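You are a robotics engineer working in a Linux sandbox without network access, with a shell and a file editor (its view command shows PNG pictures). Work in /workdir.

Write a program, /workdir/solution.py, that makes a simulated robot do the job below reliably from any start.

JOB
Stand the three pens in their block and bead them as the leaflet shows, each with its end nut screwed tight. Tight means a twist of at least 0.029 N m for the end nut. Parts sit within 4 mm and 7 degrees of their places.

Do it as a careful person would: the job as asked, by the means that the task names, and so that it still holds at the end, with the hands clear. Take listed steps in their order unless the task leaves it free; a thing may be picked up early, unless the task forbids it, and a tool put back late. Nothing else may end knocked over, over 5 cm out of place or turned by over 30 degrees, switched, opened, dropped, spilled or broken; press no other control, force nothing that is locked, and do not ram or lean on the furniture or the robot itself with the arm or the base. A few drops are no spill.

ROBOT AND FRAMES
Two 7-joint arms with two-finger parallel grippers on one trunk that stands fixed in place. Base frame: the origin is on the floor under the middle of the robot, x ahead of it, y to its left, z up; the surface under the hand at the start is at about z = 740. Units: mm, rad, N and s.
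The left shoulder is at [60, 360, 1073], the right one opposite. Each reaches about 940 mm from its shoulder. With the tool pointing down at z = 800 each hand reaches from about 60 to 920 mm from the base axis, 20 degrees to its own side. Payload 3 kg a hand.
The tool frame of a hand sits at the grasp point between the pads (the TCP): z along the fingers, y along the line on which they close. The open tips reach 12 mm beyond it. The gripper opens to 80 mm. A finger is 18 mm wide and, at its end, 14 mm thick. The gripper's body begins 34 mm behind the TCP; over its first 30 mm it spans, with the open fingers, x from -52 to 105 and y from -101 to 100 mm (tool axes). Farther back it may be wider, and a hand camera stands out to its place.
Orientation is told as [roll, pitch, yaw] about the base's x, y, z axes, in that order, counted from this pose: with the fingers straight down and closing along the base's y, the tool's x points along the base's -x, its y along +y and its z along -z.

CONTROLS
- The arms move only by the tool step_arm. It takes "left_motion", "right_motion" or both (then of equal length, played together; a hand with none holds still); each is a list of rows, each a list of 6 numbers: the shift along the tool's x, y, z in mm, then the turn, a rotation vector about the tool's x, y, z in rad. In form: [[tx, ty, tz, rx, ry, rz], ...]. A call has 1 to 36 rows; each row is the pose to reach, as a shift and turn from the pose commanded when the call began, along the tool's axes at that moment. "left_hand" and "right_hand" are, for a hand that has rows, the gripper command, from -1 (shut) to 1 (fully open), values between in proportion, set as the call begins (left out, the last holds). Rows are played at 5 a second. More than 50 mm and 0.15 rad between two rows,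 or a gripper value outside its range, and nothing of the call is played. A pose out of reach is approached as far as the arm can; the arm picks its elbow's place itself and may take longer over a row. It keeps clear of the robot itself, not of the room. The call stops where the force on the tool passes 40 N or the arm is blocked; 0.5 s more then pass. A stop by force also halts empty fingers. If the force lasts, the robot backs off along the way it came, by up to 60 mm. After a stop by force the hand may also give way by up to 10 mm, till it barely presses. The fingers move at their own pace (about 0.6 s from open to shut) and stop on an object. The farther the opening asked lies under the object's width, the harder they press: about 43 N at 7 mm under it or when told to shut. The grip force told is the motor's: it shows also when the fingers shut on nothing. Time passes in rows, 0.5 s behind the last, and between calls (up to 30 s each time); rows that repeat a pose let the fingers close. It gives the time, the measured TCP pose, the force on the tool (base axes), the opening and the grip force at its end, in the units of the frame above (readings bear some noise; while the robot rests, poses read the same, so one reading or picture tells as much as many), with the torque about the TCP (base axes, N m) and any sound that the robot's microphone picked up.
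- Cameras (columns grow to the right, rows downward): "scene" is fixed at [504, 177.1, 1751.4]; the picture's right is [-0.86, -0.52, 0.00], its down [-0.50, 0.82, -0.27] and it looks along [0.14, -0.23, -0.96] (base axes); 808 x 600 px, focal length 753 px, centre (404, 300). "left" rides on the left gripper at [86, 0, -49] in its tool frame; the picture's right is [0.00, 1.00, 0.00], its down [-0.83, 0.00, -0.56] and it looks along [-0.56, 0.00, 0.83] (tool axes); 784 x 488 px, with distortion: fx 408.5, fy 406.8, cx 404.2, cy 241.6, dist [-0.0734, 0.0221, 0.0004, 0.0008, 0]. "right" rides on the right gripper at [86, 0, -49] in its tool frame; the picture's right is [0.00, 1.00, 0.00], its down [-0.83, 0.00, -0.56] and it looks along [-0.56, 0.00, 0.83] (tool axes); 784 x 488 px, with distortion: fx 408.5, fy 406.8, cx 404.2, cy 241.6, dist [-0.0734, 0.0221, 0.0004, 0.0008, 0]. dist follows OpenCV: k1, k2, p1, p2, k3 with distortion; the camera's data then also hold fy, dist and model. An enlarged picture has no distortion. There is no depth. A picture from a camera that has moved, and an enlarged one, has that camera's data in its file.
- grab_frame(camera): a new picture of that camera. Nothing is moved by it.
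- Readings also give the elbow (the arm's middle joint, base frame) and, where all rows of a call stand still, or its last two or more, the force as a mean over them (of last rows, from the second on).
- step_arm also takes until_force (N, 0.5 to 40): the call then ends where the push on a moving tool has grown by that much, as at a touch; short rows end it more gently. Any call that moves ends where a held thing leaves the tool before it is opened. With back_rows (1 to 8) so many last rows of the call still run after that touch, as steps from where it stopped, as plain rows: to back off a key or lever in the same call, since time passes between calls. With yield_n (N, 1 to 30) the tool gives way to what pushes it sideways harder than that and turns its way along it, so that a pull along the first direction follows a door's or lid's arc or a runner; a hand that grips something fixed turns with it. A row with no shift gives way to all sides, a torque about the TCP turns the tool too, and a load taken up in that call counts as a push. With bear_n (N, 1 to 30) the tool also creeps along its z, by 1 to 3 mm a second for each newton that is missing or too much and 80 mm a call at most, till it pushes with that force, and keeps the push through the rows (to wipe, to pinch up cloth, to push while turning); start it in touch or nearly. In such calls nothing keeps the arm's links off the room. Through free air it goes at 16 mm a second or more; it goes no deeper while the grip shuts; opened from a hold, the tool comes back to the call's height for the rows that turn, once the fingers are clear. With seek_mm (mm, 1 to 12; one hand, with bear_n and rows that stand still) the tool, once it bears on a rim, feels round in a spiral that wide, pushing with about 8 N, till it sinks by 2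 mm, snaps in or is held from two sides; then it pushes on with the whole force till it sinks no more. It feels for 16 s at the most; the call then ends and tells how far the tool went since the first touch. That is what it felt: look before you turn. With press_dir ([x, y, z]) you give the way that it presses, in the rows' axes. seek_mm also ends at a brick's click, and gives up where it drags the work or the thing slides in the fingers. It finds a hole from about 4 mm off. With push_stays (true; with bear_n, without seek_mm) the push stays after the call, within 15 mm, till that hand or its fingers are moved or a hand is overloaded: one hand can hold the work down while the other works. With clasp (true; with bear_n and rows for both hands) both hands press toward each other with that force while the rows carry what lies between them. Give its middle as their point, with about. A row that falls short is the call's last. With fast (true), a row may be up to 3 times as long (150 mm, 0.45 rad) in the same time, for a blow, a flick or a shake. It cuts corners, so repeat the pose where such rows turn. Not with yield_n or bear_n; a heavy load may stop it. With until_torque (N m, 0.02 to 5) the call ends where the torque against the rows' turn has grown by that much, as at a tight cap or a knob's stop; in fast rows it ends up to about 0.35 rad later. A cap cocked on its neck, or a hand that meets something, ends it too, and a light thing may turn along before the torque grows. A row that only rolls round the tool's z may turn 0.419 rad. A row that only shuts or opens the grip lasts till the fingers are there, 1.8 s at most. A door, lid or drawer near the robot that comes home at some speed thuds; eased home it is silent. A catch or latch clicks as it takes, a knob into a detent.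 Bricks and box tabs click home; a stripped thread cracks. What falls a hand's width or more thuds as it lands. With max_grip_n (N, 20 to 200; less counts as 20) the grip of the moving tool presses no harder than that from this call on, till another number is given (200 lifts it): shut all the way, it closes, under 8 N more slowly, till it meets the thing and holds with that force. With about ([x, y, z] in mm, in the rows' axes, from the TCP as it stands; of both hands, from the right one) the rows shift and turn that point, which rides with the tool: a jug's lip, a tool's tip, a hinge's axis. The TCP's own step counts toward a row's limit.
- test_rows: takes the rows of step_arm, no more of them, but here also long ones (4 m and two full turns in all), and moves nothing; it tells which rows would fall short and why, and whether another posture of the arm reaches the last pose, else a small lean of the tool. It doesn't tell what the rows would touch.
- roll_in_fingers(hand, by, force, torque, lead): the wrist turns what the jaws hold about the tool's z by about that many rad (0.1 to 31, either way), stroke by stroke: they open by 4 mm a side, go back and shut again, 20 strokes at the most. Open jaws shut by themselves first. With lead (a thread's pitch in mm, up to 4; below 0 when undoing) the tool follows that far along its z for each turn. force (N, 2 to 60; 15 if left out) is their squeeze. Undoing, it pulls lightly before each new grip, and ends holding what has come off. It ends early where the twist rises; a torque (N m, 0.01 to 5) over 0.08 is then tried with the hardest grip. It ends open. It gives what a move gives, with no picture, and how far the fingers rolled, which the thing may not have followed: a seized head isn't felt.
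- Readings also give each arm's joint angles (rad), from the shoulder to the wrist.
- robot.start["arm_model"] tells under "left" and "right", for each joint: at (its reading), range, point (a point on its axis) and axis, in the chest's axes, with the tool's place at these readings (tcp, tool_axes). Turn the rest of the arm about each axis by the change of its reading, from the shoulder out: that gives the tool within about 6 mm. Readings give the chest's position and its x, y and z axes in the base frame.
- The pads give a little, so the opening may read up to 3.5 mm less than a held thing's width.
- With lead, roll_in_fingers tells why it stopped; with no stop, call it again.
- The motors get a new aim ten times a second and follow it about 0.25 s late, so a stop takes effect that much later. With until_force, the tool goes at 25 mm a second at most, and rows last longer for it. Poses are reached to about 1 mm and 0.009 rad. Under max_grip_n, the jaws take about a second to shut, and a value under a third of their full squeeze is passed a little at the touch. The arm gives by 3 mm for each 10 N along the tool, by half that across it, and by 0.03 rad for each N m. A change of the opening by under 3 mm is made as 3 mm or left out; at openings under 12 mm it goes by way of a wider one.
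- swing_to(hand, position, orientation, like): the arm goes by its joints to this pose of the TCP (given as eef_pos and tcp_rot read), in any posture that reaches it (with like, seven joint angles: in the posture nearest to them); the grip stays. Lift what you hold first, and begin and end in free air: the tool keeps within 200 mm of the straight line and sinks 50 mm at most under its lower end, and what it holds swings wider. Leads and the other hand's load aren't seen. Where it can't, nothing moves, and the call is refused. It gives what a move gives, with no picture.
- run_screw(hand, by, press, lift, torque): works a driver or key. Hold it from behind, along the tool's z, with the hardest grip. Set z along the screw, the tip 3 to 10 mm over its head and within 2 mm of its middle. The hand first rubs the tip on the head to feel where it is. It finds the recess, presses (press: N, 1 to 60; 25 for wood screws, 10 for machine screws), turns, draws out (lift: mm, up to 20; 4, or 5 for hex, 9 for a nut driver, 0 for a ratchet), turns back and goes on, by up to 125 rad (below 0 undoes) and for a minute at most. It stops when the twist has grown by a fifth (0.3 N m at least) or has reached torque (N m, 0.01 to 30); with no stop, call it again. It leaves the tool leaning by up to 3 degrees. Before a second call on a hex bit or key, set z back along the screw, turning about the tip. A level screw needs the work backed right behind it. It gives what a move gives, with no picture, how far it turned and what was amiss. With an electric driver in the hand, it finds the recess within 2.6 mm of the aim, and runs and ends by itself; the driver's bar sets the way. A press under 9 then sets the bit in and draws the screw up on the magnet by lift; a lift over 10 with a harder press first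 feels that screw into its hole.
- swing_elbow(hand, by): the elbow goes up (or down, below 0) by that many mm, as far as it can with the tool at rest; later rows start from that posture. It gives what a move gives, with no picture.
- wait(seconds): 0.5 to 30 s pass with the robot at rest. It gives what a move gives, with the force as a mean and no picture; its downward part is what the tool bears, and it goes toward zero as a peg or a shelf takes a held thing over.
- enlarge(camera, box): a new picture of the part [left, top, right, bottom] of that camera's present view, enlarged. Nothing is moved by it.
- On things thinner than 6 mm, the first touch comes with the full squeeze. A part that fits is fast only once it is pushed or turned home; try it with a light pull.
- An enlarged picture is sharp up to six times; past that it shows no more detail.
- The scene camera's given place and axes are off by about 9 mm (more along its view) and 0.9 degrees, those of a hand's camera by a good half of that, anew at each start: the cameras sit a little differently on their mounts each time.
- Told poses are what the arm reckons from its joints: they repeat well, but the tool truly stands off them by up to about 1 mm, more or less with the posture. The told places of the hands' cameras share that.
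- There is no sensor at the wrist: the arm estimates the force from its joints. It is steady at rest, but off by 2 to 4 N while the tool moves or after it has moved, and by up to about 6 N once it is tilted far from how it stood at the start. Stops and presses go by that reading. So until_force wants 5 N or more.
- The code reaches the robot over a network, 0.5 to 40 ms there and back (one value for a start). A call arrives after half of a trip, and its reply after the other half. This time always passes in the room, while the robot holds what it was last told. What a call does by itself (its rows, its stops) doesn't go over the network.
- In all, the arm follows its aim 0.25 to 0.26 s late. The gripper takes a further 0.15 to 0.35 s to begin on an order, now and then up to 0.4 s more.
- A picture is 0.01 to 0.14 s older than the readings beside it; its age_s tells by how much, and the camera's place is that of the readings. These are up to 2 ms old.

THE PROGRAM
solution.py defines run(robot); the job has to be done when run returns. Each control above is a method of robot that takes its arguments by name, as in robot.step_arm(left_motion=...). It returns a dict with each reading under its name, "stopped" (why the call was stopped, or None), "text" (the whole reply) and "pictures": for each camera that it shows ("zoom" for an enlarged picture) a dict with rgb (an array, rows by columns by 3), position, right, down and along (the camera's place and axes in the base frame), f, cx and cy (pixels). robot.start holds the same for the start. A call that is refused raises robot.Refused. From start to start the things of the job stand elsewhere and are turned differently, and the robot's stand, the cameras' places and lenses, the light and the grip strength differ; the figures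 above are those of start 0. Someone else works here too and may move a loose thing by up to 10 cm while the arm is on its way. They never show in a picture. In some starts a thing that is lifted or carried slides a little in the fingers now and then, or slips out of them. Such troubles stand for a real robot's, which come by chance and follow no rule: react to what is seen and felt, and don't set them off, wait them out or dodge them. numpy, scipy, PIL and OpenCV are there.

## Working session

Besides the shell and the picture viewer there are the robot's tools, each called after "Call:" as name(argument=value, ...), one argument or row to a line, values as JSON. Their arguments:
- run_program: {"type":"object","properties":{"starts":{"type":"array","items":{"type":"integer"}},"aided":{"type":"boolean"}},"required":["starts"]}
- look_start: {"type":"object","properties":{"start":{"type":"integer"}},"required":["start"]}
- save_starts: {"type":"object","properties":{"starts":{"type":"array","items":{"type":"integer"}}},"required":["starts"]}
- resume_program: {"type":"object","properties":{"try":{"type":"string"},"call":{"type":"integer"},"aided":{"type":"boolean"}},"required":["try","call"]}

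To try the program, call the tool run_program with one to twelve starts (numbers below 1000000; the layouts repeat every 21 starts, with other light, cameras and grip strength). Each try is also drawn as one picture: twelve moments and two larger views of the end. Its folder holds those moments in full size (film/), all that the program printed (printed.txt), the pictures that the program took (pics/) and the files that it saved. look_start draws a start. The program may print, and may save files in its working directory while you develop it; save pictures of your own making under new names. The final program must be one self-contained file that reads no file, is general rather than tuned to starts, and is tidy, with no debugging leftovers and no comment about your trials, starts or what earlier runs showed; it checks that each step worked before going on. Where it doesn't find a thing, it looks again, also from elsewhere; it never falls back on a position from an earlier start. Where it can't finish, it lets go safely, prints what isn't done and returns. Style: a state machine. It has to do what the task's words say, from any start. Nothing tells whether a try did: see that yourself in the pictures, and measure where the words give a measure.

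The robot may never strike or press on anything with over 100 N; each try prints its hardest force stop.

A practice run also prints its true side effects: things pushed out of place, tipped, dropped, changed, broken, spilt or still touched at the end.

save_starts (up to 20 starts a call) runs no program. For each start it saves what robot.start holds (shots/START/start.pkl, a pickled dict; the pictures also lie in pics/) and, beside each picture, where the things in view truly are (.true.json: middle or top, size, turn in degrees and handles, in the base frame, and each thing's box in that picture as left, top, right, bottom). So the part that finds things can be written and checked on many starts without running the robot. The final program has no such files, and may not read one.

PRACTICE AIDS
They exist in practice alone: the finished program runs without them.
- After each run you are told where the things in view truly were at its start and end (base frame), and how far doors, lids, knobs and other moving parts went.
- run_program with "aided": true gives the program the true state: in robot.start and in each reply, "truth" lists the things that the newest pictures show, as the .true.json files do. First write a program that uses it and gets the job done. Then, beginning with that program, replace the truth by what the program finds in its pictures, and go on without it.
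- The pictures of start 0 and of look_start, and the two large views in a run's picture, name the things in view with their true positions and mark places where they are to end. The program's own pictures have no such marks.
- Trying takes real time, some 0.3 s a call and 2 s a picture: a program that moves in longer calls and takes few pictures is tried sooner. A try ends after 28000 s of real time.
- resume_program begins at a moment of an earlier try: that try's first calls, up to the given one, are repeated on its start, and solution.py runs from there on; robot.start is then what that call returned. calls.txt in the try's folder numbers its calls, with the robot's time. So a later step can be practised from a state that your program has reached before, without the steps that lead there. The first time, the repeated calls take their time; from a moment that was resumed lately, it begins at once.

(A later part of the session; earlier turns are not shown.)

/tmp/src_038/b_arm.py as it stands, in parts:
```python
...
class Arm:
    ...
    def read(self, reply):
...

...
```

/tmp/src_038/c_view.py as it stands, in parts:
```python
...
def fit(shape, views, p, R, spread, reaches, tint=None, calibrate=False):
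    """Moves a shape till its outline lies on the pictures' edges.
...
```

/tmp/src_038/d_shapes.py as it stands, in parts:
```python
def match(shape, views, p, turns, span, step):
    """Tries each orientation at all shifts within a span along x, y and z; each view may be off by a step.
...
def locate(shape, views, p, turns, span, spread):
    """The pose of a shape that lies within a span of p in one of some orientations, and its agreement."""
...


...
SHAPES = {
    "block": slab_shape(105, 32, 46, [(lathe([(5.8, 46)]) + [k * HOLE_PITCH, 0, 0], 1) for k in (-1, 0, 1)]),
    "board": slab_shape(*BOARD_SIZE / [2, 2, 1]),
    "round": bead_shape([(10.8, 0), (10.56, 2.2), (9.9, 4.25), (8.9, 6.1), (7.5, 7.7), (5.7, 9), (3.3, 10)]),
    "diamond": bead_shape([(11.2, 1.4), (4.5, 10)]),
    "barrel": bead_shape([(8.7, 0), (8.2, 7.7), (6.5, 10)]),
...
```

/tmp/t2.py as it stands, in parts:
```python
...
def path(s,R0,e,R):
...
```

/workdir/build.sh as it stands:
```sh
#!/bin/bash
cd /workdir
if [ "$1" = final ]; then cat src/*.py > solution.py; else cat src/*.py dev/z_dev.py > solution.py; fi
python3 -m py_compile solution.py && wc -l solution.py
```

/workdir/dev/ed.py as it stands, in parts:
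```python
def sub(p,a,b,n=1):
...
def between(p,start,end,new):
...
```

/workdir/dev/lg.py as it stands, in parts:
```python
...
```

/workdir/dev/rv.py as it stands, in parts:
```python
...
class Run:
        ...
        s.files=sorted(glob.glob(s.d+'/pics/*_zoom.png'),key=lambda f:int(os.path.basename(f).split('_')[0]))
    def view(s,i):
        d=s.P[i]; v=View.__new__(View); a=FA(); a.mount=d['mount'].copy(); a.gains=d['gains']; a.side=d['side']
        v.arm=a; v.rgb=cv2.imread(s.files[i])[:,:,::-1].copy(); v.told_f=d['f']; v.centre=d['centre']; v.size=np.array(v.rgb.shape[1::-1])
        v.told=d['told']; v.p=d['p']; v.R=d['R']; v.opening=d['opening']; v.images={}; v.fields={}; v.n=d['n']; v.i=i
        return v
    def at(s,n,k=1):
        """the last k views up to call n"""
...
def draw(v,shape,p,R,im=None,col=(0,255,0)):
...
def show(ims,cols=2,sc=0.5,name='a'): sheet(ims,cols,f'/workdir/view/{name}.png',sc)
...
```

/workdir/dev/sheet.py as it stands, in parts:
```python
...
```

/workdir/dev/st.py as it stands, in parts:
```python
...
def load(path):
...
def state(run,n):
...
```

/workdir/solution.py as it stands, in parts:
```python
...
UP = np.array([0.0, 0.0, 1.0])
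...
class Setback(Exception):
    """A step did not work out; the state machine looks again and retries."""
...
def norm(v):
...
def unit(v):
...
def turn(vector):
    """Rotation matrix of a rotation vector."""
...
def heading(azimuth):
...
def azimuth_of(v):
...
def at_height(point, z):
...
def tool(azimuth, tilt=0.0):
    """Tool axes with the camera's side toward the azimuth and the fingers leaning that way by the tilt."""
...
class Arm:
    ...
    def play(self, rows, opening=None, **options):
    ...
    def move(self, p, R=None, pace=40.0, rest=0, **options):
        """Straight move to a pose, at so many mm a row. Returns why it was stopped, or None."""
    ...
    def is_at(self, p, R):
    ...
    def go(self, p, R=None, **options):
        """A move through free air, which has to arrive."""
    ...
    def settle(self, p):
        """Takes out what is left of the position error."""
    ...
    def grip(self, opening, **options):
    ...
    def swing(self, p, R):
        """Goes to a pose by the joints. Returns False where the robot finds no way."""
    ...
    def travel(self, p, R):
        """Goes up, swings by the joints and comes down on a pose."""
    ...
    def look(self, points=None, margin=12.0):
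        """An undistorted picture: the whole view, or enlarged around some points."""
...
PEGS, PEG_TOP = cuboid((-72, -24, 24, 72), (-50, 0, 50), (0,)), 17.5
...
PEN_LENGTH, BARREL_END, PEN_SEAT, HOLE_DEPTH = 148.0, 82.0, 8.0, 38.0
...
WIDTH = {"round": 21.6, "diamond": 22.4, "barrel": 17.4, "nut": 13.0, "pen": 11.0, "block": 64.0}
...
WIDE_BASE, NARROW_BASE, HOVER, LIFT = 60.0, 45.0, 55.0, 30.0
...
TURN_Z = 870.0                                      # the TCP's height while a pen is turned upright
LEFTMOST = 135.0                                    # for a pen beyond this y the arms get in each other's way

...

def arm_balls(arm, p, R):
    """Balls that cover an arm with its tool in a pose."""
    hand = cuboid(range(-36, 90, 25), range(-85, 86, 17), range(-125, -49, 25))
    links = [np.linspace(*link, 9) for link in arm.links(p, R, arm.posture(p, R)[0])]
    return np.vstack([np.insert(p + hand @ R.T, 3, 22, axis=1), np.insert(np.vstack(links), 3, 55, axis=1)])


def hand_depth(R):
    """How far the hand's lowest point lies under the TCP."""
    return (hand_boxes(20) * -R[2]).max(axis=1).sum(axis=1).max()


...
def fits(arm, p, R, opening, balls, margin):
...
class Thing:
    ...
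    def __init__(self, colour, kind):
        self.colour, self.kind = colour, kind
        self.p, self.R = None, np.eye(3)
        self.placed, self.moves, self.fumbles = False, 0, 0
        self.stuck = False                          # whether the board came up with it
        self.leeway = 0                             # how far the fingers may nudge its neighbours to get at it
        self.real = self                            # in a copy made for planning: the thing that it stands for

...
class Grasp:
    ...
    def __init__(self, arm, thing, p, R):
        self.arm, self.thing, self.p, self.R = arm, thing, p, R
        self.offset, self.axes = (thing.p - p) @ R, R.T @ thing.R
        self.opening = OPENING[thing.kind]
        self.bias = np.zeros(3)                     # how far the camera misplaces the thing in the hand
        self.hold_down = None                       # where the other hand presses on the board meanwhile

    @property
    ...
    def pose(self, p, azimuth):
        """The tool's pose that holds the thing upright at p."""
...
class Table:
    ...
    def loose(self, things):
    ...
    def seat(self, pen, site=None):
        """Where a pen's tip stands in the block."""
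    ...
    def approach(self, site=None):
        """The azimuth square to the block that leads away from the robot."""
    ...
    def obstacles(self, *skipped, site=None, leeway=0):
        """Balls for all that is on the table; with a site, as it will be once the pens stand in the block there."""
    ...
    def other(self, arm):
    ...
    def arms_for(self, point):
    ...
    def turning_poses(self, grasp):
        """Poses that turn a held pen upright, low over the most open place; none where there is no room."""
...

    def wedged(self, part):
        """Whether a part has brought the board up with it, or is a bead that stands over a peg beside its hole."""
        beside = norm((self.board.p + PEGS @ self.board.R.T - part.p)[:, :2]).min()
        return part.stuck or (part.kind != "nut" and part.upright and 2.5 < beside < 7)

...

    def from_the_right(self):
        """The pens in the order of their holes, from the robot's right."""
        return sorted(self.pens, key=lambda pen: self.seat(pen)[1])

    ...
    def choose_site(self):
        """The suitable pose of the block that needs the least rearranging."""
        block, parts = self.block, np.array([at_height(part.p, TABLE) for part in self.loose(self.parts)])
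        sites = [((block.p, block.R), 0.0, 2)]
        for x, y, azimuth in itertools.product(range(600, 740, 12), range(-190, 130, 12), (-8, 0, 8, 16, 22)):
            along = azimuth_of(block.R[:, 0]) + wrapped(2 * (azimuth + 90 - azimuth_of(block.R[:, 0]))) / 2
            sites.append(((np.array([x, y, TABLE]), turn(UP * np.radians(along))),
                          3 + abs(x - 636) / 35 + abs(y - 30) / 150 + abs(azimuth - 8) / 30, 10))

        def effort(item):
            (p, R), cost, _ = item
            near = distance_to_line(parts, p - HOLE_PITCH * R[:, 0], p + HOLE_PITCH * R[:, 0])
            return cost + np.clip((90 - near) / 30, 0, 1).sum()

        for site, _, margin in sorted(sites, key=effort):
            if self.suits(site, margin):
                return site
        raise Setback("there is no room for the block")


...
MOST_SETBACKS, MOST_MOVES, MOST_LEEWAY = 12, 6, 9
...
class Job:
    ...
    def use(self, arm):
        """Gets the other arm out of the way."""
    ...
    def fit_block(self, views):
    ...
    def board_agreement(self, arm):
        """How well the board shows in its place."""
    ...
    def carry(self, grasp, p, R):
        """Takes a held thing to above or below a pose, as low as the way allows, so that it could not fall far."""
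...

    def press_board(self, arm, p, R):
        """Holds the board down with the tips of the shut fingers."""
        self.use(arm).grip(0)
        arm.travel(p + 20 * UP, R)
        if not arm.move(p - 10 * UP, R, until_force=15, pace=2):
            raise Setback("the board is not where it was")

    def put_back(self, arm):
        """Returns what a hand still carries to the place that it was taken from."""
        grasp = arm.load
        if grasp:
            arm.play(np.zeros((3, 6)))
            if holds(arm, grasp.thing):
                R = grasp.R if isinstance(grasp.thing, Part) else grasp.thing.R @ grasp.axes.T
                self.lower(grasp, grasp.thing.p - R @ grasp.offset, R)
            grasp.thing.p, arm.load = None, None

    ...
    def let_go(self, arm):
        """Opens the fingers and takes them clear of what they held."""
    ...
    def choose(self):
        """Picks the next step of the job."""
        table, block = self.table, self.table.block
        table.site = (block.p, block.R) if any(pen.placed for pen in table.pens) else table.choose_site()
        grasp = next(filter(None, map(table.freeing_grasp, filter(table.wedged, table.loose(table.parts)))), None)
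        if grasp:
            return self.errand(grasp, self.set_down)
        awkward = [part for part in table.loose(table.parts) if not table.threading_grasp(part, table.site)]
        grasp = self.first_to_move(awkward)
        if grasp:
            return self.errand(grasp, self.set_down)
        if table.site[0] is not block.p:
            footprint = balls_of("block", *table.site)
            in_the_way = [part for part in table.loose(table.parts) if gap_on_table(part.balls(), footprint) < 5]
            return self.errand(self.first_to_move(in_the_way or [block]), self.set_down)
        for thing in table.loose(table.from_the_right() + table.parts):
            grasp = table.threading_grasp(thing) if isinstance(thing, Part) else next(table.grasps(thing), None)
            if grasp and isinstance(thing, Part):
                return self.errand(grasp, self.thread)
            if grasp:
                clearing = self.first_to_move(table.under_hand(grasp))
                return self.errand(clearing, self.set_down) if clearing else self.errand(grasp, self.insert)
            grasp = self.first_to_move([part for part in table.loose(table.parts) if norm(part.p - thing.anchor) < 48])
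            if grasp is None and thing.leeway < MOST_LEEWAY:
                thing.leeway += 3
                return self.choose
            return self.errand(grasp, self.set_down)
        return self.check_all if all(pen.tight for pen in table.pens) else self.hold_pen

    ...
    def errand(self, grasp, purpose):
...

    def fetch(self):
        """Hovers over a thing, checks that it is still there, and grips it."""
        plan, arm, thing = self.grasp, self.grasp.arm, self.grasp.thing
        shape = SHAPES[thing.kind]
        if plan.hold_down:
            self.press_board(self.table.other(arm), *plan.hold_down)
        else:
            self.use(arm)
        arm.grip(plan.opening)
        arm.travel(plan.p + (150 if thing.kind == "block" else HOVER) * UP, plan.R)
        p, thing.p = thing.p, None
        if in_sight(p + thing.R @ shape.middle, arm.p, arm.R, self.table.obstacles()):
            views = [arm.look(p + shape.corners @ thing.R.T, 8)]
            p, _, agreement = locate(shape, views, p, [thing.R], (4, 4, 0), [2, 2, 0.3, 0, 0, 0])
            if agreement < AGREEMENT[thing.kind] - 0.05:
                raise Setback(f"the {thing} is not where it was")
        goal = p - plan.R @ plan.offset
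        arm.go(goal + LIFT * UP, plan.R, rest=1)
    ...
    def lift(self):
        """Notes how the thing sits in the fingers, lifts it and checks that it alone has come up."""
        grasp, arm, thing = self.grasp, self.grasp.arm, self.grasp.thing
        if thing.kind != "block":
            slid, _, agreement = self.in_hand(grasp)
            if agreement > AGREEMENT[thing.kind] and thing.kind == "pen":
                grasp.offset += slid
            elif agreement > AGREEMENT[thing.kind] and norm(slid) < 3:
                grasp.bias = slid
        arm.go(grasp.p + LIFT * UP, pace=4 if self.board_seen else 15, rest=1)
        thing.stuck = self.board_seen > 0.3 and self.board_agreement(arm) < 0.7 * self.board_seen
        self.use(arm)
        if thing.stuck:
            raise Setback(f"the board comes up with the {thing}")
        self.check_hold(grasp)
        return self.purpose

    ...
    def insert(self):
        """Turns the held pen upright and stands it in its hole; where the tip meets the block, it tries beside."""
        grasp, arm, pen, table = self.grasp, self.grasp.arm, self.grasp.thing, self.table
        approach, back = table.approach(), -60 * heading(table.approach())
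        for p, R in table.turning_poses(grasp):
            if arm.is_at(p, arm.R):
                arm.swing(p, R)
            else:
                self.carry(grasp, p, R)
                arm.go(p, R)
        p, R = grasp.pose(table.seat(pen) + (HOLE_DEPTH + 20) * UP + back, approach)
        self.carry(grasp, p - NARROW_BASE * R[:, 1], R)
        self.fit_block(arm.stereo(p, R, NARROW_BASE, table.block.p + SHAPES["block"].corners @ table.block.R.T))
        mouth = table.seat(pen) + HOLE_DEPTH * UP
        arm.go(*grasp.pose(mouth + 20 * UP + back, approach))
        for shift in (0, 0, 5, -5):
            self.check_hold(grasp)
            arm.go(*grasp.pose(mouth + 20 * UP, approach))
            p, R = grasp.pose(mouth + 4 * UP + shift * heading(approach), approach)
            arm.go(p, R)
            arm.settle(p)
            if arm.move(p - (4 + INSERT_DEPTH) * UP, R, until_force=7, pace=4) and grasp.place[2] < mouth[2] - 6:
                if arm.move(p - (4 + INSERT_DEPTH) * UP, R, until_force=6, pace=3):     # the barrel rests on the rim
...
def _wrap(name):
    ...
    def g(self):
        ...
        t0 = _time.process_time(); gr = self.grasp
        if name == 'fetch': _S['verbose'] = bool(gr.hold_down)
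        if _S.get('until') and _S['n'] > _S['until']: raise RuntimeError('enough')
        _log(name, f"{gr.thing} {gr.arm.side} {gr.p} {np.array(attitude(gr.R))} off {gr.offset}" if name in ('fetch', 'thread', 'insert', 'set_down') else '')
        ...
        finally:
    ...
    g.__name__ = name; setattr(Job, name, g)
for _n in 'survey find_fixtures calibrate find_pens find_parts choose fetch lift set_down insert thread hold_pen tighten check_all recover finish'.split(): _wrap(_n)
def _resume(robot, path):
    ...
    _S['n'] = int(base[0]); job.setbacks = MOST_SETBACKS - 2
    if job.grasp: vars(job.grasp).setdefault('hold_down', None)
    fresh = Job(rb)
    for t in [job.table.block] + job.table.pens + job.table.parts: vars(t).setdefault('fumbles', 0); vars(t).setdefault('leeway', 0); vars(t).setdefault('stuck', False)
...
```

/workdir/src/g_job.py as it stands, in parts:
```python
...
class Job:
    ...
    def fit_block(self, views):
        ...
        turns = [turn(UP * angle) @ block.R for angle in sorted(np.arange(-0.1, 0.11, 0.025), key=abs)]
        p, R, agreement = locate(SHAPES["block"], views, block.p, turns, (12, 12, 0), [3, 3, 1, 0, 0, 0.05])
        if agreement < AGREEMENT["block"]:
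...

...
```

```bash
cd /workdir && cat > /tmp/e1.py <<'E'
import sys; sys.path.insert(0,'dev')
from ed import *
between(F,"def arm_balls(arm, p, R):","def hand_depth(R):","")
sub(F,"""        self.stuck = False                          # whether the board came up with it\n""","")
sub(F,"""        self.hold_down = None                       # where the other hand presses on the board meanwhile\n""","")
between(F,"    def wedged(self, part):","    def from_the_right(self):",'''    def pegs_by(self, part):
        """The board's pegs at the height of their tops, the nearest to a part first."""
        pegs = self.board.p + PEGS @ self.board.R.T + PEG_TOP * UP
        return pegs[np.argsort(norm((pegs - part.p)[:, :2]))]

    def wedged(self, part):
        """Whether a part is a bead that is stuck on a peg beside its hole."""
        return part.kind != "nut" and 2.5 < norm((self.pegs_by(part)[0] - part.p)[:2]) < 7.5

    def prising(self, bead):
        """An arm, a pose and a span with one finger at a wedged bead, over its peg, and the other behind the next."""
        own, *others = self.pegs_by(bead)
        brace = max((peg for peg in others if norm(peg - own) < 60), key=lambda peg: (peg - own) @ (bead.p - own))
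        along = unit(at_height(brace - bead.p, 0))
        near, far = at_height(bead.p, own[2]) - WIDTH[bead.kind] / 2 * along, brace + 1.5 * along
        for arm, turned in itertools.product(self.arms_for(bead.p), (-90, 90)):
            R = turn(PRISING_ROLL * np.cross(UP, along)) @ tool(azimuth_of(along) + turned)
            p = (near + far) / 2 - 12 * R[:, 2]
            if fits(arm, p, R, norm(far - near) + 9, self.obstacles(bead, self.board), 0):
                return arm, p, R, norm(far - near)
        raise Setback(f"there is no way to free the {bead}")

''')
sub(F,"LEFTMOST = 135.0 ","PRISING_ROLL = 0.187                                # lifts one finger over a peg while the other is down on the board\nLEFTMOST = 135.0 ")
sub(F,"3 + abs(x - 636) / 35","3 + abs(x - 650) / 35")
between(G,"    def press_board(self, arm, p, R):","    def put_back(self, arm):","")
sub(G,"""        grasp = next(filter(None, map(table.freeing_grasp, filter(table.wedged, table.loose(table.parts)))), None)
        if grasp:
            return self.errand(grasp, self.set_down)
""","""        if any(map(table.wedged, table.loose(table.parts))):
            return self.prise
""")
sub(G,"""        if plan.hold_down:
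            self.press_board(self.table.other(arm), *plan.hold_down)
        else:
            self.use(arm)
        arm.grip(plan.opening)
""","""        self.use(arm).grip(plan.opening)
""")
sub(G,"""        thing.stuck = self.board_seen > 0.3 and self.board_agreement(arm) < 0.7 * self.board_seen
        self.use(arm)
        if thing.stuck:
""","""        if self.board_seen > 0.3 and self.board_agreement(arm) < 0.7 * self.board_seen:
""")
sub(G,"    def fetch(self):",'''    def prise(self):
        """Tips a wedged bead off its peg by closing the fingers between the bead's top and the next peg."""
        bead = next(filter(self.table.wedged, self.table.loose(self.table.parts)))
        if bead.moves >= MOST_MOVES:
            print(f"The {bead} stays stuck on the board.")
            return self.finish
        arm, p, R, span = self.table.prising(bead)
        bead.p, bead.moves = None, bead.moves + 1
        self.use(arm).grip(span + 9)
        arm.travel(p + 20 * UP, R)
        arm.settle(p + 20 * UP)
        if not arm.move(p - 8 * UP, R, until_force=8, pace=1.5) or arm.p[2] > p[2] + 3:
            raise Setback(f"the fingers did not get down beside the {bead}")
        for opening in span - np.array([6, 11, 15, 19, 23]):
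            arm.play(np.tile([0, 0, 0.5, 0, 0, 0], (4, 1)), opening, max_grip_n=200)
            if opening < span - 10 and arm.width < opening + 2:
                break
        arm.move(arm.p + LIFT * UP, pace=8)
        self.let_go(arm)
        return self.survey

    def fetch(self):''')
between(G,"        approach, back = table.approach(), -60","        for shift in (0, 0, 5, -5):",'''        approach = table.approach()
        for p, R in table.turning_poses(grasp):
            if arm.is_at(p, arm.R):
                arm.swing(p, R)
            else:
                self.carry(grasp, p, R)
                arm.go(p, R)
        p, R = grasp.pose(table.seat(pen) + (HOLE_DEPTH + 20) * UP - 25 * heading(approach), approach)
        self.carry(grasp, p, R)
        arm.go(p, R, rest=1)
        self.fit_block([arm.look()])
        mouth = table.seat(pen) + HOLE_DEPTH * UP
''')
sub(Z,"        if name == 'fetch': _S['verbose'] = bool(gr.hold_down)\n","")
sub(Z,"    if job.grasp: vars(job.grasp).setdefault('hold_down', None)\n","")
sub(Z,"choose fetch lift","choose prise fetch lift")
E
python3 /tmp/e1.py && ./build.sh && python3 -m pyflakes solution.py 2>/dev/null | head; cat dev/ed.py; ls runs/038_start76/states | sort -n | tr '\n' ' '; ls runs/031_start1/states | sort -n | head -12 | tr '\n' ' '
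```

```text
1913 solution.py
def sub(p,a,b,n=1):
    s=open(p).read(); assert s.count(a)>=1,(p,a); open(p,'w').write(s.replace(a,b) if n==0 else s.replace(a,b,n))
def between(p,start,end,new):
    s=open(p).read(); a=s.index(start); b=s.index(end,a+1) if end else len(s); open(p,'w').write(s[:a]+new+s[b:])
A,B,C,D,E,F,G=['/workdir/src/'+n+'.py' for n in 'a_base b_arm c_view d_shapes e_survey f_table g_job'.split()]; Z='/workdir/dev/z_dev.py'
0_survey.pkl 196_choose.pkl 196_fetch.pkl 207_lift.pkl 210_set_down.pkl 224_choose.pkl 224_fetch.pkl 235_lift.pkl 236_set_down.pkl 249_choose.pkl 249_fetch.pkl 258_lift.pkl 261_set_down.pkl 280_choose.pkl 280_fetch.pkl 290_lift.pkl 293_set_down.pkl 305_choose.pkl 305_fetch.pkl 315_lift.pkl 318_insert.pkl 345_choose.pkl 345_fetch.pkl 354_lift.pkl 357_insert.pkl 383_choose.pkl 383_fetch.pkl 392_lift.pkl 395_insert.pkl 402_recover.pkl 410_survey.pkl 442_survey.pkl 475_survey.pkl 505_survey.pkl 538_survey.pkl 568_survey.pkl 601_survey.pkl 631_survey.pkl 664_finish.pkl 186_choose.pkl 186_fetch.pkl 202_lift.pkl 209_recover.pkl 217_survey.pkl 
```

```bash
cd /workdir && echo "/workdir/runs/038_start76/states/305_choose.pkl 415" > dev/resume.txt
```

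```text
(no output)
```

Call:
resume_program(
  try="runs/038_start76",
  call=305,
  aided=true,
)

```text
start 76: the program ran to its end; ended at 586 s after 119 calls; force stops 0; side effects: none; picture: runs/040_start76/film.png
truly, at the start (base frame, mm): pen block middle [752.0, -101.0, 763.0], turned 7.0 degrees; pink pen middle [713.0, 133.0, 759.0], turned -108.0 degrees; white round bead middle [778.0, -462.0, 750.0], turned 108.0 degrees; red diamond bead middle [827.0, 0.0, 750.0], turned 162.0 degrees; yellow round bead middle [594.0, -167.0, 750.0], turned 98.0 degrees; teal pen middle [697.0, 84.0, 759.0], turned -108.0 degrees; blue barrel bead middle [575.0, -347.0, 750.0], turned -149.0 degrees; white diamond bead middle [663.0, -15.0, 750.0], turned 26.0 degrees; green round bead middle [873.0, -147.0, 750.0], turned -41.0 degrees; black pen middle [728.0, 180.0, 759.0], turned -108.0 degrees; orange round bead middle [647.0, -400.0, 750.0], turned -51.0 degrees; purple barrel bead middle [577.0, -110.0, 750.0], turned -130.0 degrees; pink diamond bead middle [729.0, -313.0, 758.0], turned -72.0 degrees; end nut middle [793.0, -306.0, 756.0], turned -95.0 degrees; end nut middle [797.0, -258.0, 756.0], turned -95.0 degrees; end nut middle [838.0, -358.0, 756.0], turned -95.0 degrees
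truly, at the end (base frame, mm): pen block middle [659.0, -77.0, 763.0], turned -67.0 degrees; pink pen middle [633.0, -12.0, 822.0], turned -60.0 degrees; white round bead middle [778.0, -462.0, 750.0], turned 108.0 degrees; red diamond bead middle [827.0, 0.0, 750.0], turned 162.0 degrees; yellow round bead middle [594.0, -167.0, 750.0], turned 98.0 degrees; teal pen middle [661.0, -77.0, 822.0], turned -60.0 degrees; blue barrel bead middle [575.0, -347.0, 750.0], turned -149.0 degrees; white diamond bead middle [586.0, 139.0, 750.0], turned 56.0 degrees; green round bead middle [628.0, -339.0, 750.0], turned -123.0 degrees; black pen middle [687.0, -141.0, 822.0], turned -76.0 degrees; orange round bead middle [647.0, -400.0, 750.0], turned -51.0 degrees; purple barrel bead middle [577.0, -110.0, 750.0], turned -130.0 degrees; pink diamond bead middle [729.0, -313.0, 758.0], turned -72.0 degrees; end nut middle [793.0, -306.0, 756.0], turned -95.0 degrees; end nut middle [797.0, -258.0, 756.0], turned -95.0 degrees; end nut middle [838.0, -358.0, 756.0], turned -95.0 degrees
The black pen stands.
The teal pen stands.
The pink pen stands.
['n'] > _S['until']: raise RuntimeError('enough')
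                                                  ^^^^^^^^^^^^^^^^^^^^^^^^^^^^
RuntimeError: enough
```

```bash
cd /workdir && python3 dev/lg.py 040_76 305 2000 'insert|STOP|SETB|block|seek|off |Trace|Error|fetch' 170; echo "/workdir/runs/031_start1/states/186_choose.pkl 300" > dev/resume.txt
```

```text
[305 0s] fetch black pen left [712.1 185.5 763] [-18.8 -11.5] off [-55.6 0 13.8] 
[319 440s] insert black pen left [715.1 184.5 763.5] [-19.2 -11.4] off [-54.9 0.8 15.1] 
[328 456s] loc 1 [661 -78.3 762.1] mv [0.2 3.4 0.3] up 0.83 | pen block err [0 4.7 -0.9] t 0 
[333 460s] STOP step_arm stopped in row 3 (left hand): until_force [683.8 -143.7 845.6] 
[340 466s] STOP step_arm stopped in row 7 (left hand): until_force [684.8 -144.1 830] 
[341 468s] STOP step_arm stopped in row 3 (left hand): until_force [684.6 -144 829.9] 
[342 474s] STOP step_arm stopped in row 3 (left hand): it sank and bears again, or is held from two sides; the commanded pose is now the measured one [686 -142.4 815.2] 
[342 474s] seek ["left joints allow a turn about the tool's z of: [2.618, -2.967]", 'the left tool went since the first touch: [1.4, 1.8, -14.4]', 'stopped in row 3 (left
[349 480s] loc 2 [660.3 -77 764.3] mv [-0.7 1.3 2.2] up 0.86 | pen block err [0.3 1 1.3] t 0 
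[349 480s] fetch teal pen left [680.2 89.6 763.1] [-18.7 -11.7] off [-55.5 0 13.9] 
[363 500s] insert teal pen left [683.1 88.2 762.3] [-19.1 -11.7] off [-55.2 0.7 14.2] 
[372 516s] loc 1 [659.5 -77.6 764.5] mv [-0.8 -0.5 0.2] up 0.81 | pen block err [-0.5 0.4 1.5] t 0 
[377 520s] STOP step_arm stopped in row 7 (left hand): until_force [657.7 -78.1 830.2] 
[378 521s] STOP step_arm stopped in row 3 (left hand): until_force [657.6 -78 830.2] 
[379 527s] STOP step_arm stopped in row 3 (left hand): it sank and bears again, or is held from two sides; the commanded pose is now the measured one [658.8 -78.2 807.8] 
[379 527s] seek ["left joints allow a turn about the tool's z of: [2.793, -2.793]", 'the left tool went since the first touch: [1.3, -0.3, -22.1]', 'stopped in row 3 (lef
[386 532s] loc 2 [659.4 -76.7 763.9] mv [-0.2 0.9 -0.6] up 0.84 | pen block err [-0.6 0.3 0.9] t 0 
[386 532s] fetch pink pen left [696.4 137.8 763.1] [-18.7 -11.6] off [-55.5 0 14] 
[398 550s] insert pink pen left [698.4 134.6 762.9] [-18.9 -11.5] off [-54.9 0.6 14.2] 
[409 569s] loc 1 [659.2 -77.4 763.8] mv [-0.2 -0.6 -0] up 0.71 | pen block err [-0.8 -0.4 0.8] t 0 
[415 574s] STOP step_arm stopped in row 7 (left hand): until_force [630.6 -13.1 829.4] 
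[416 575s] STOP step_arm stopped in row 3 (left hand): until_force [630.2 -13.2 829.4] 
[417 580s] STOP step_arm stopped in row 3 (left hand): it sank and bears again, or is held from two sides; the commanded pose is now the measured one [630.6 -13.8 807.6] 
[417 580s] seek ["left joints allow a turn about the tool's z of: [2.967, -2.618]", 'the left tool went since the first touch: [0.7, -0.4, -21.9]', 'stopped in row 3 (lef
[424 586s] loc 2 [659.3 -76.9 763.7] mv [0.1 0.5 -0.1] up 0.76 | pen block err [0.3 0.1 0.7] t 0 
[424 586s] Traceback (most recent call last): 
 if _S.get('until') and _S['n'] > _S['until']: raise RuntimeError('enough') 
RuntimeError: enough 
```

Call:
resume_program(
  try="runs/031_start1",
  call=186,
  aided=true,
)

```text
start 1: the program ran to its end; ended at 451 s after 124 calls; force stops 0; side effects: bp teal nut is still touched; picture: runs/041_start1/film.png
truly, at the start (base frame, mm): pen block middle [734.0, 130.0, 763.0], turned -179.0 degrees; pink pen middle [665.0, 296.0, 759.0], turned -89.0 degrees; white round bead middle [620.0, -401.0, 750.0], turned 119.0 degrees; red diamond bead middle [711.0, -132.0, 758.0], turned -160.0 degrees; yellow round bead middle [785.0, -16.0, 750.0], turned 64.0 degrees; teal pen middle [666.0, 245.0, 759.0], turned -89.0 degrees; blue barrel bead middle [599.0, -266.0, 759.0], turned -86.0 degrees; white diamond bead middle [651.0, 46.0, 750.0], turned 147.0 degrees; green round bead middle [806.0, -68.0, 750.0], turned 139.0 degrees; black pen middle [663.0, 346.0, 759.0], turned -89.0 degrees; orange round bead middle [837.0, -380.0, 750.0], turned -174.0 degrees; purple barrel bead middle [828.0, -136.0, 750.0], turned 33.0 degrees; pink diamond bead middle [605.0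, -220.0, 758.0], turned -103.0 degrees; end nut middle [654.0, -231.0, 756.0], turned -103.0 degrees; end nut middle [693.0, -197.0, 754.0], turned -130.0 degrees; end nut middle [692.0, -290.0, 756.0], turned -103.0 degrees
truly, at the end (base frame, mm): pen block middle [734.0, 130.0, 763.0], turned -179.0 degrees; pink pen middle [665.0, 296.0, 759.0], turned -89.0 degrees; red diamond bead middle [708.0, -128.0, 758.0], turned -157.0 degrees; yellow round bead middle [785.0, -16.0, 750.0], turned 64.0 degrees; teal pen middle [666.0, 245.0, 759.0], turned -89.0 degrees; blue barrel bead middle [609.0, -268.0, 758.0], turned -62.0 degrees; white diamond bead middle [786.0, 219.0, 750.0], turned -2.0 degrees; green round bead middle [806.0, -68.0, 750.0], turned 139.0 degrees; black pen middle [663.0, 346.0, 759.0], turned -89.0 degrees; orange round bead middle [837.0, -380.0, 750.0], turned -174.0 degrees; purple barrel bead middle [828.0, -136.0, 750.0], turned 33.0 degrees; pink diamond bead middle [606.0, -222.0, 758.0], turned -101.0 degrees; end nut middle [655.0, -231.0, 756.0], turned -101.0 degrees; end nut middle [766.0, -260.0, 746.0], turned 142.0 degrees; end nut middle [695.0, -287.0, 756.0], turned -101.0 degrees; bead board middle [659.0, -207.0, 748.0], turned -100.0 degrees
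['n'] > _S['until']: raise RuntimeError('enough')
                                                  ^^^^^^^^^^^^^^^^^^^^^^^^^^^^
RuntimeError: enough
```

```bash
cd /workdir && python3 dev/lg.py 041_1 186 2000 'prise|STOP|SETB|grip|blue|off |Trace|Error|fetch|SOUND' 170
```

```text
[186 0s] prise 
[194 273s] STOP step_arm stopped in row 18 (right hand): until_force [619.5 -271.9 768.4] 
[195 275s] grip 54.1 
[196 281s] grip 51.3 
[197 285s] grip 40.9 
[198 286s] off right [620.3 -271.1 801.6] by [-1.4 -0.8 -4.7] way [0 0 30] {'pace': 8} q4 2.01 ['right_ft_force: [-0.1, 1.0, -1.0]'] 
[239 344s] loc 2 [607.5 -267.7 758.5] mv [-0.1 -0.1 -0.1] up 0.87 | blue barrel err [-1.5 0.3 0.5] t 0 
[239 344s] rec barrel [607.5 -267.7 758.5] mv [-0.5 0.3 5.5] up 0.87 | blue barrel err [-1.5 0.3 0.5] t 0 
[239 344s] fetch white diamond left [650.2 45.6 755.1] [90 12] off [-0.5 0 5.1] 
[249 365s] grip 21.3 
[252 366s] set_down white diamond left [650.8 45.8 754.8] [90.2 12.1] off [-0.3 0 4.8] 
[268 389s] fetch steel nut right [692.1 -197.4 761.5] [231.3 0] off [0 0 6.7] 
[282 412s] grip 15.4 
[286 414s] set_down steel nut right [690 -195.9 760.9] [231.2 -0] off [0 0 6.1] 
[299 431s] fetch steel nut right [767.1 -258.4 756.2] [52.1 -25] off [2.3 0 10.2] 
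[310 451s] grip 12.2 
[310 451s] Traceback (most recent call last): 
 if _S.get('until') and _S['n'] > _S['until']: raise RuntimeError('enough') 
RuntimeError: enough 
```

```bash
cd /workdir && cat > /tmp/v.py <<'E'
import sys; sys.path.insert(0,'/workdir/dev')
from st import *
r=Run('040_start76'); ims=[]
for n,sn in ((328,319),(372,363),(409,398)):
    v=r.at(n)[0]; b=state('040_start76',sn).table.block
    turns = [turn(UP * angle) @ b.R for angle in sorted(np.arange(-0.1, 0.11, 0.025), key=abs)]
    print(b.p, match(SHAPES['block'],[v],b.p,[b.R],(0,0,0),1.2)[2], match(SHAPES['block'],[v],b.p,turns,(12,12,0),3)[::2])
    p,R,g=locate(SHAPES['block'],[v],b.p,turns,(12,12,0),[3,3,1,0,0,0.05]); print(p,g)
    p2,R2,g=locate(SHAPES['block'],[v],b.p,[b.R],(0,0,0),[2,2,1,0,0,0.02]); print(p2,g)
    ims.append(draw(v,SHAPES['block'],p2,R2,draw(v,SHAPES['block'],p,R),(255,0,0)))
show(ims,2,0.9)
E
python3 /tmp/v.py
```

```text
319_insert.pkl
[660.85 -81.73 738.55] -0.04565758009751638 (array([648.85, -72.73, 738.55]), np.float64(0.006382688095695094))
[649.32 -73.28 738.71] -0.011510602866902071
[660.49 -80.83 738.54] -0.056505948305130005
363_insert.pkl
[660.34 -77.04 741.1 ] 0.0200832671132581 (array([660.34, -71.04, 741.1 ]), np.float64(0.15997250312197525))
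[660.3  -70.73 741.49] 0.12066450038877856
[660.07 -77.46 741.15] 0.048586935832582674
398_insert.pkl
[659.36 -76.72 740.66] -0.05145358435715301 (array([647.36, -88.72, 740.66]), np.float64(0.43954392421392746))
[644.15 -89.43 740.44] 0.609069574074667
[659.08 -76.25 740.53] -0.0404806076725827
```

```bash
cd /workdir && python3 - <<'E'
s=open('dev/rv.py').read()
s=s.replace("    def view(s,i):","        s.files=s.files[-len(s.P):] if len(s.files)>len(s.P)+20 else s.files\n    def view(s,i):",1)
open('dev/rv.py','w').write(s)
E
ls runs/040_start76/pics | grep -c zoom; python3 -c "
import pickle; print(len(pickle.load(open('/workdir/runs/040_start76/pics.pkl','rb'))))"; python3 /tmp/v.py
```

```text
46
22
319_insert.pkl
[660.85 -81.73 738.55] -0.04565758009751638 (array([648.85, -72.73, 738.55]), np.float64(0.006382688095695094))
[649.32 -73.28 738.71] -0.011510602866902071
[660.49 -80.83 738.54] -0.056505948305130005
363_insert.pkl
[660.34 -77.04 741.1 ] 0.0200832671132581 (array([660.34, -71.04, 741.1 ]), np.float64(0.15997250312197525))
[660.3  -70.73 741.49] 0.12066450038877856
[660.07 -77.46 741.15] 0.048586935832582674
398_insert.pkl
[659.36 -76.72 740.66] -0.05145358435715301 (array([647.36, -88.72, 740.66]), np.float64(0.43954392421392746))
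[644.15 -89.43 740.44] 0.609069574074667
[659.08 -76.25 740.53] -0.0404806076725827
```

```bash
cd /workdir && ls runs/040_start76/pics | grep zoom | tr '\n' ' '; python3 -c "
import pickle; print([d['n'] for d in pickle.load(open('/workdir/runs/040_start76/pics.pkl','rb'))])"
```

```text
346_zoom.json 346_zoom.png 353_zoom.json 353_zoom.png 359_zoom.json 359_zoom.png 361_zoom.json 361_zoom.png 371_zoom.json 371_zoom.png 372_zoom.json 372_zoom.png 378_zoom.json 378_zoom.png 391_zoom.json 391_zoom.png 393_zoom.json 393_zoom.png 398_zoom.json 398_zoom.png 405_zoom.json 405_zoom.png 408_zoom.json 408_zoom.png 417_zoom.json 417_zoom.png 418_zoom.json 418_zoom.png 430_zoom.json 430_zoom.png 432_zoom.json 432_zoom.png 437_zoom.json 437_zoom.png 442_zoom.json 442_zoom.png 444_zoom.json 444_zoom.png 456_zoom.json 456_zoom.png 457_zoom.json 457_zoom.png 470_zoom.json 470_zoom.png 472_zoom.json 472_zoom.png [311, 317, 319, 328, 329, 335, 347, 349, 354, 361, 363, 372, 373, 384, 386, 391, 396, 398, 409, 410, 422, 424]
```

```bash
cd /workdir && sed -i 's/s.files=s.files\[-len(s.P):\] if len(s.files)>len(s.P)+20 else s.files/s.files=s.files[1:] if s.P[0]["n"]>100 and len(s.files)==len(s.P)+1 else s.files/' dev/rv.py && python3 /tmp/v.py
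```

```text
319_insert.pkl
[660.85 -81.73 738.55] 0.800562302271525 (array([660.85, -78.73, 738.55]), np.float64(0.7576982072256144))
[661.04 -78.3  738.88] 0.8344293435414633
[661.01 -79.21 739.61] 0.859386126200358
363_insert.pkl
[660.34 -77.04 741.1 ] 0.7993342300941204 (array([660.34, -77.04, 741.1 ]), np.float64(0.7770869814116379))
[659.52 -77.58 741.28] 0.8114981609842051
[659.58 -77.59 741.25] 0.8107671323029891
398_insert.pkl
[659.36 -76.72 740.66] 0.7148138118695609 (array([659.36, -76.72, 740.66]), np.float64(0.6333520130444599))
[659.18 -77.36 740.63] 0.7146451875760957
[659.12 -77.37 740.66] 0.7105011382660309
```

View /workdir/view/a.png

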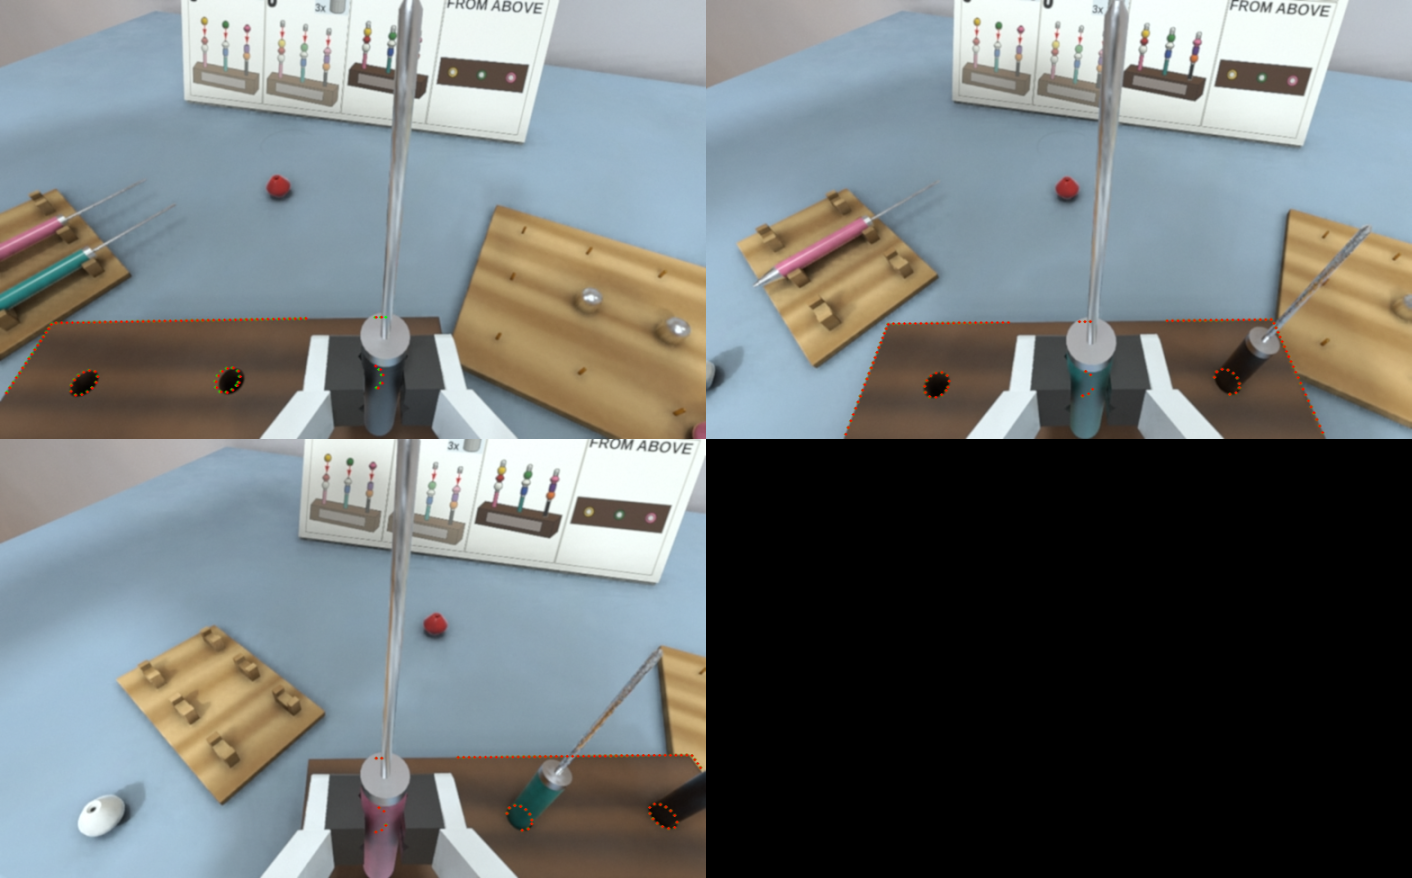

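```bash
cd /workdir && cat > /tmp/v.py <<'E'
import sys; sys.path.insert(0,'/workdir/dev')
from st import *
r=Run('040_start76'); ims=[]
for n,sn,tr in ((328,319,(661,-83)),(372,363,(660,-78)),(409,398,(660,-77))):
    v=r.at(n)[0]; b=state('040_start76',sn).table.block
    turns = [turn(UP * angle) @ b.R for angle in sorted(np.arange(-0.1, 0.11, 0.025), key=abs)]
    for z0 in (738.5,740,742):
      for sz in (1,3):
        p,R,g=locate(SHAPES['block'],[v],at_height(b.p,z0),turns,(12,12,0),[3,3,sz,0,0,0.05])
        q,Q,g2=fit(SHAPES['block'],[v],p,R,[3,3,sz,0,0,0.05],(1.5,1,0.8,0.6))
        print(z0,sz,p-np.r_[tr,740],'%.2f'%g,q-np.r_[tr,740],'%.2f'%g2)
E
python3 /tmp/v.py
```

```text
319_insert.pkl
738.5 1 [-0.    4.67 -1.07] 0.84 [ 0.08  3.86 -0.45] 0.73
738.5 3 [-0.31  1.25  2.07] 0.88 [-0.38  0.82  2.46] 0.86
740 1 [-0.18  2.49  0.83] 0.88 [-0.24  1.71  1.55] 0.86
740 3 [-0.32  0.99  2.29] 0.87 [-0.29  0.92  2.4 ] 0.89
742 1 [-0.32  1.05  2.25] 0.86 [-0.28  0.99  2.29] 0.87
742 3 [-0.33  0.79  2.52] 0.88 [-0.33  0.84  2.47] 0.93
363_insert.pkl
738.5 1 [-0.35  0.46  1.04] 0.81 [-0.43  0.39  1.22] 0.87
738.5 3 [-0.43  0.41  1.24] 0.81 [-0.46  0.39  1.26] 0.89
740 1 [-0.42  0.41  1.19] 0.81 [-0.44  0.4   1.26] 0.87
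740 3 [-0.43  0.42  1.23] 0.81 [-0.41  0.39  1.23] 0.86
742 1 [-0.5   0.39  1.3 ] 0.81 [-0.4   0.41  1.22] 0.88
742 3 [-0.45  0.4   1.29] 0.81 [-0.45  0.37  1.23] 0.88
398_insert.pkl
738.5 1 [ 0.33 -0.99 -1.18] 0.68 [ 0.4  -1.08 -1.24] 0.76
738.5 3 [-0.05 -0.57 -0.7 ] 0.70 [-0.08 -0.68 -0.58] 0.81
740 1 [-0.36 -0.59 -0.05] 0.72 [-0.23 -0.81 -0.22] 0.83
740 3 [-0.57 -0.35  0.09] 0.72 [-0.49 -0.48  0.08] 0.71
742 1 [-1.7   0.24  1.78] 0.71 [-1.68  0.23  1.67] 0.76
742 3 [-0.97 -0.2   0.97] 0.73 [-0.97 -0.27  0.84] 0.82
```

```bash
cd /workdir && python3 - <<'E'
import sys; sys.path.insert(0,'dev')
from ed import *
sub(G,"turns, (12, 12, 0), [3, 3, 1, 0, 0, 0.05])","turns, (12, 12, 0), [3, 3, 3, 0, 0, 0.05])")
E
./build.sh && rm -rf /tmp/src_042 && cp -r src /tmp/src_042
```

```text
1913 solution.py
```

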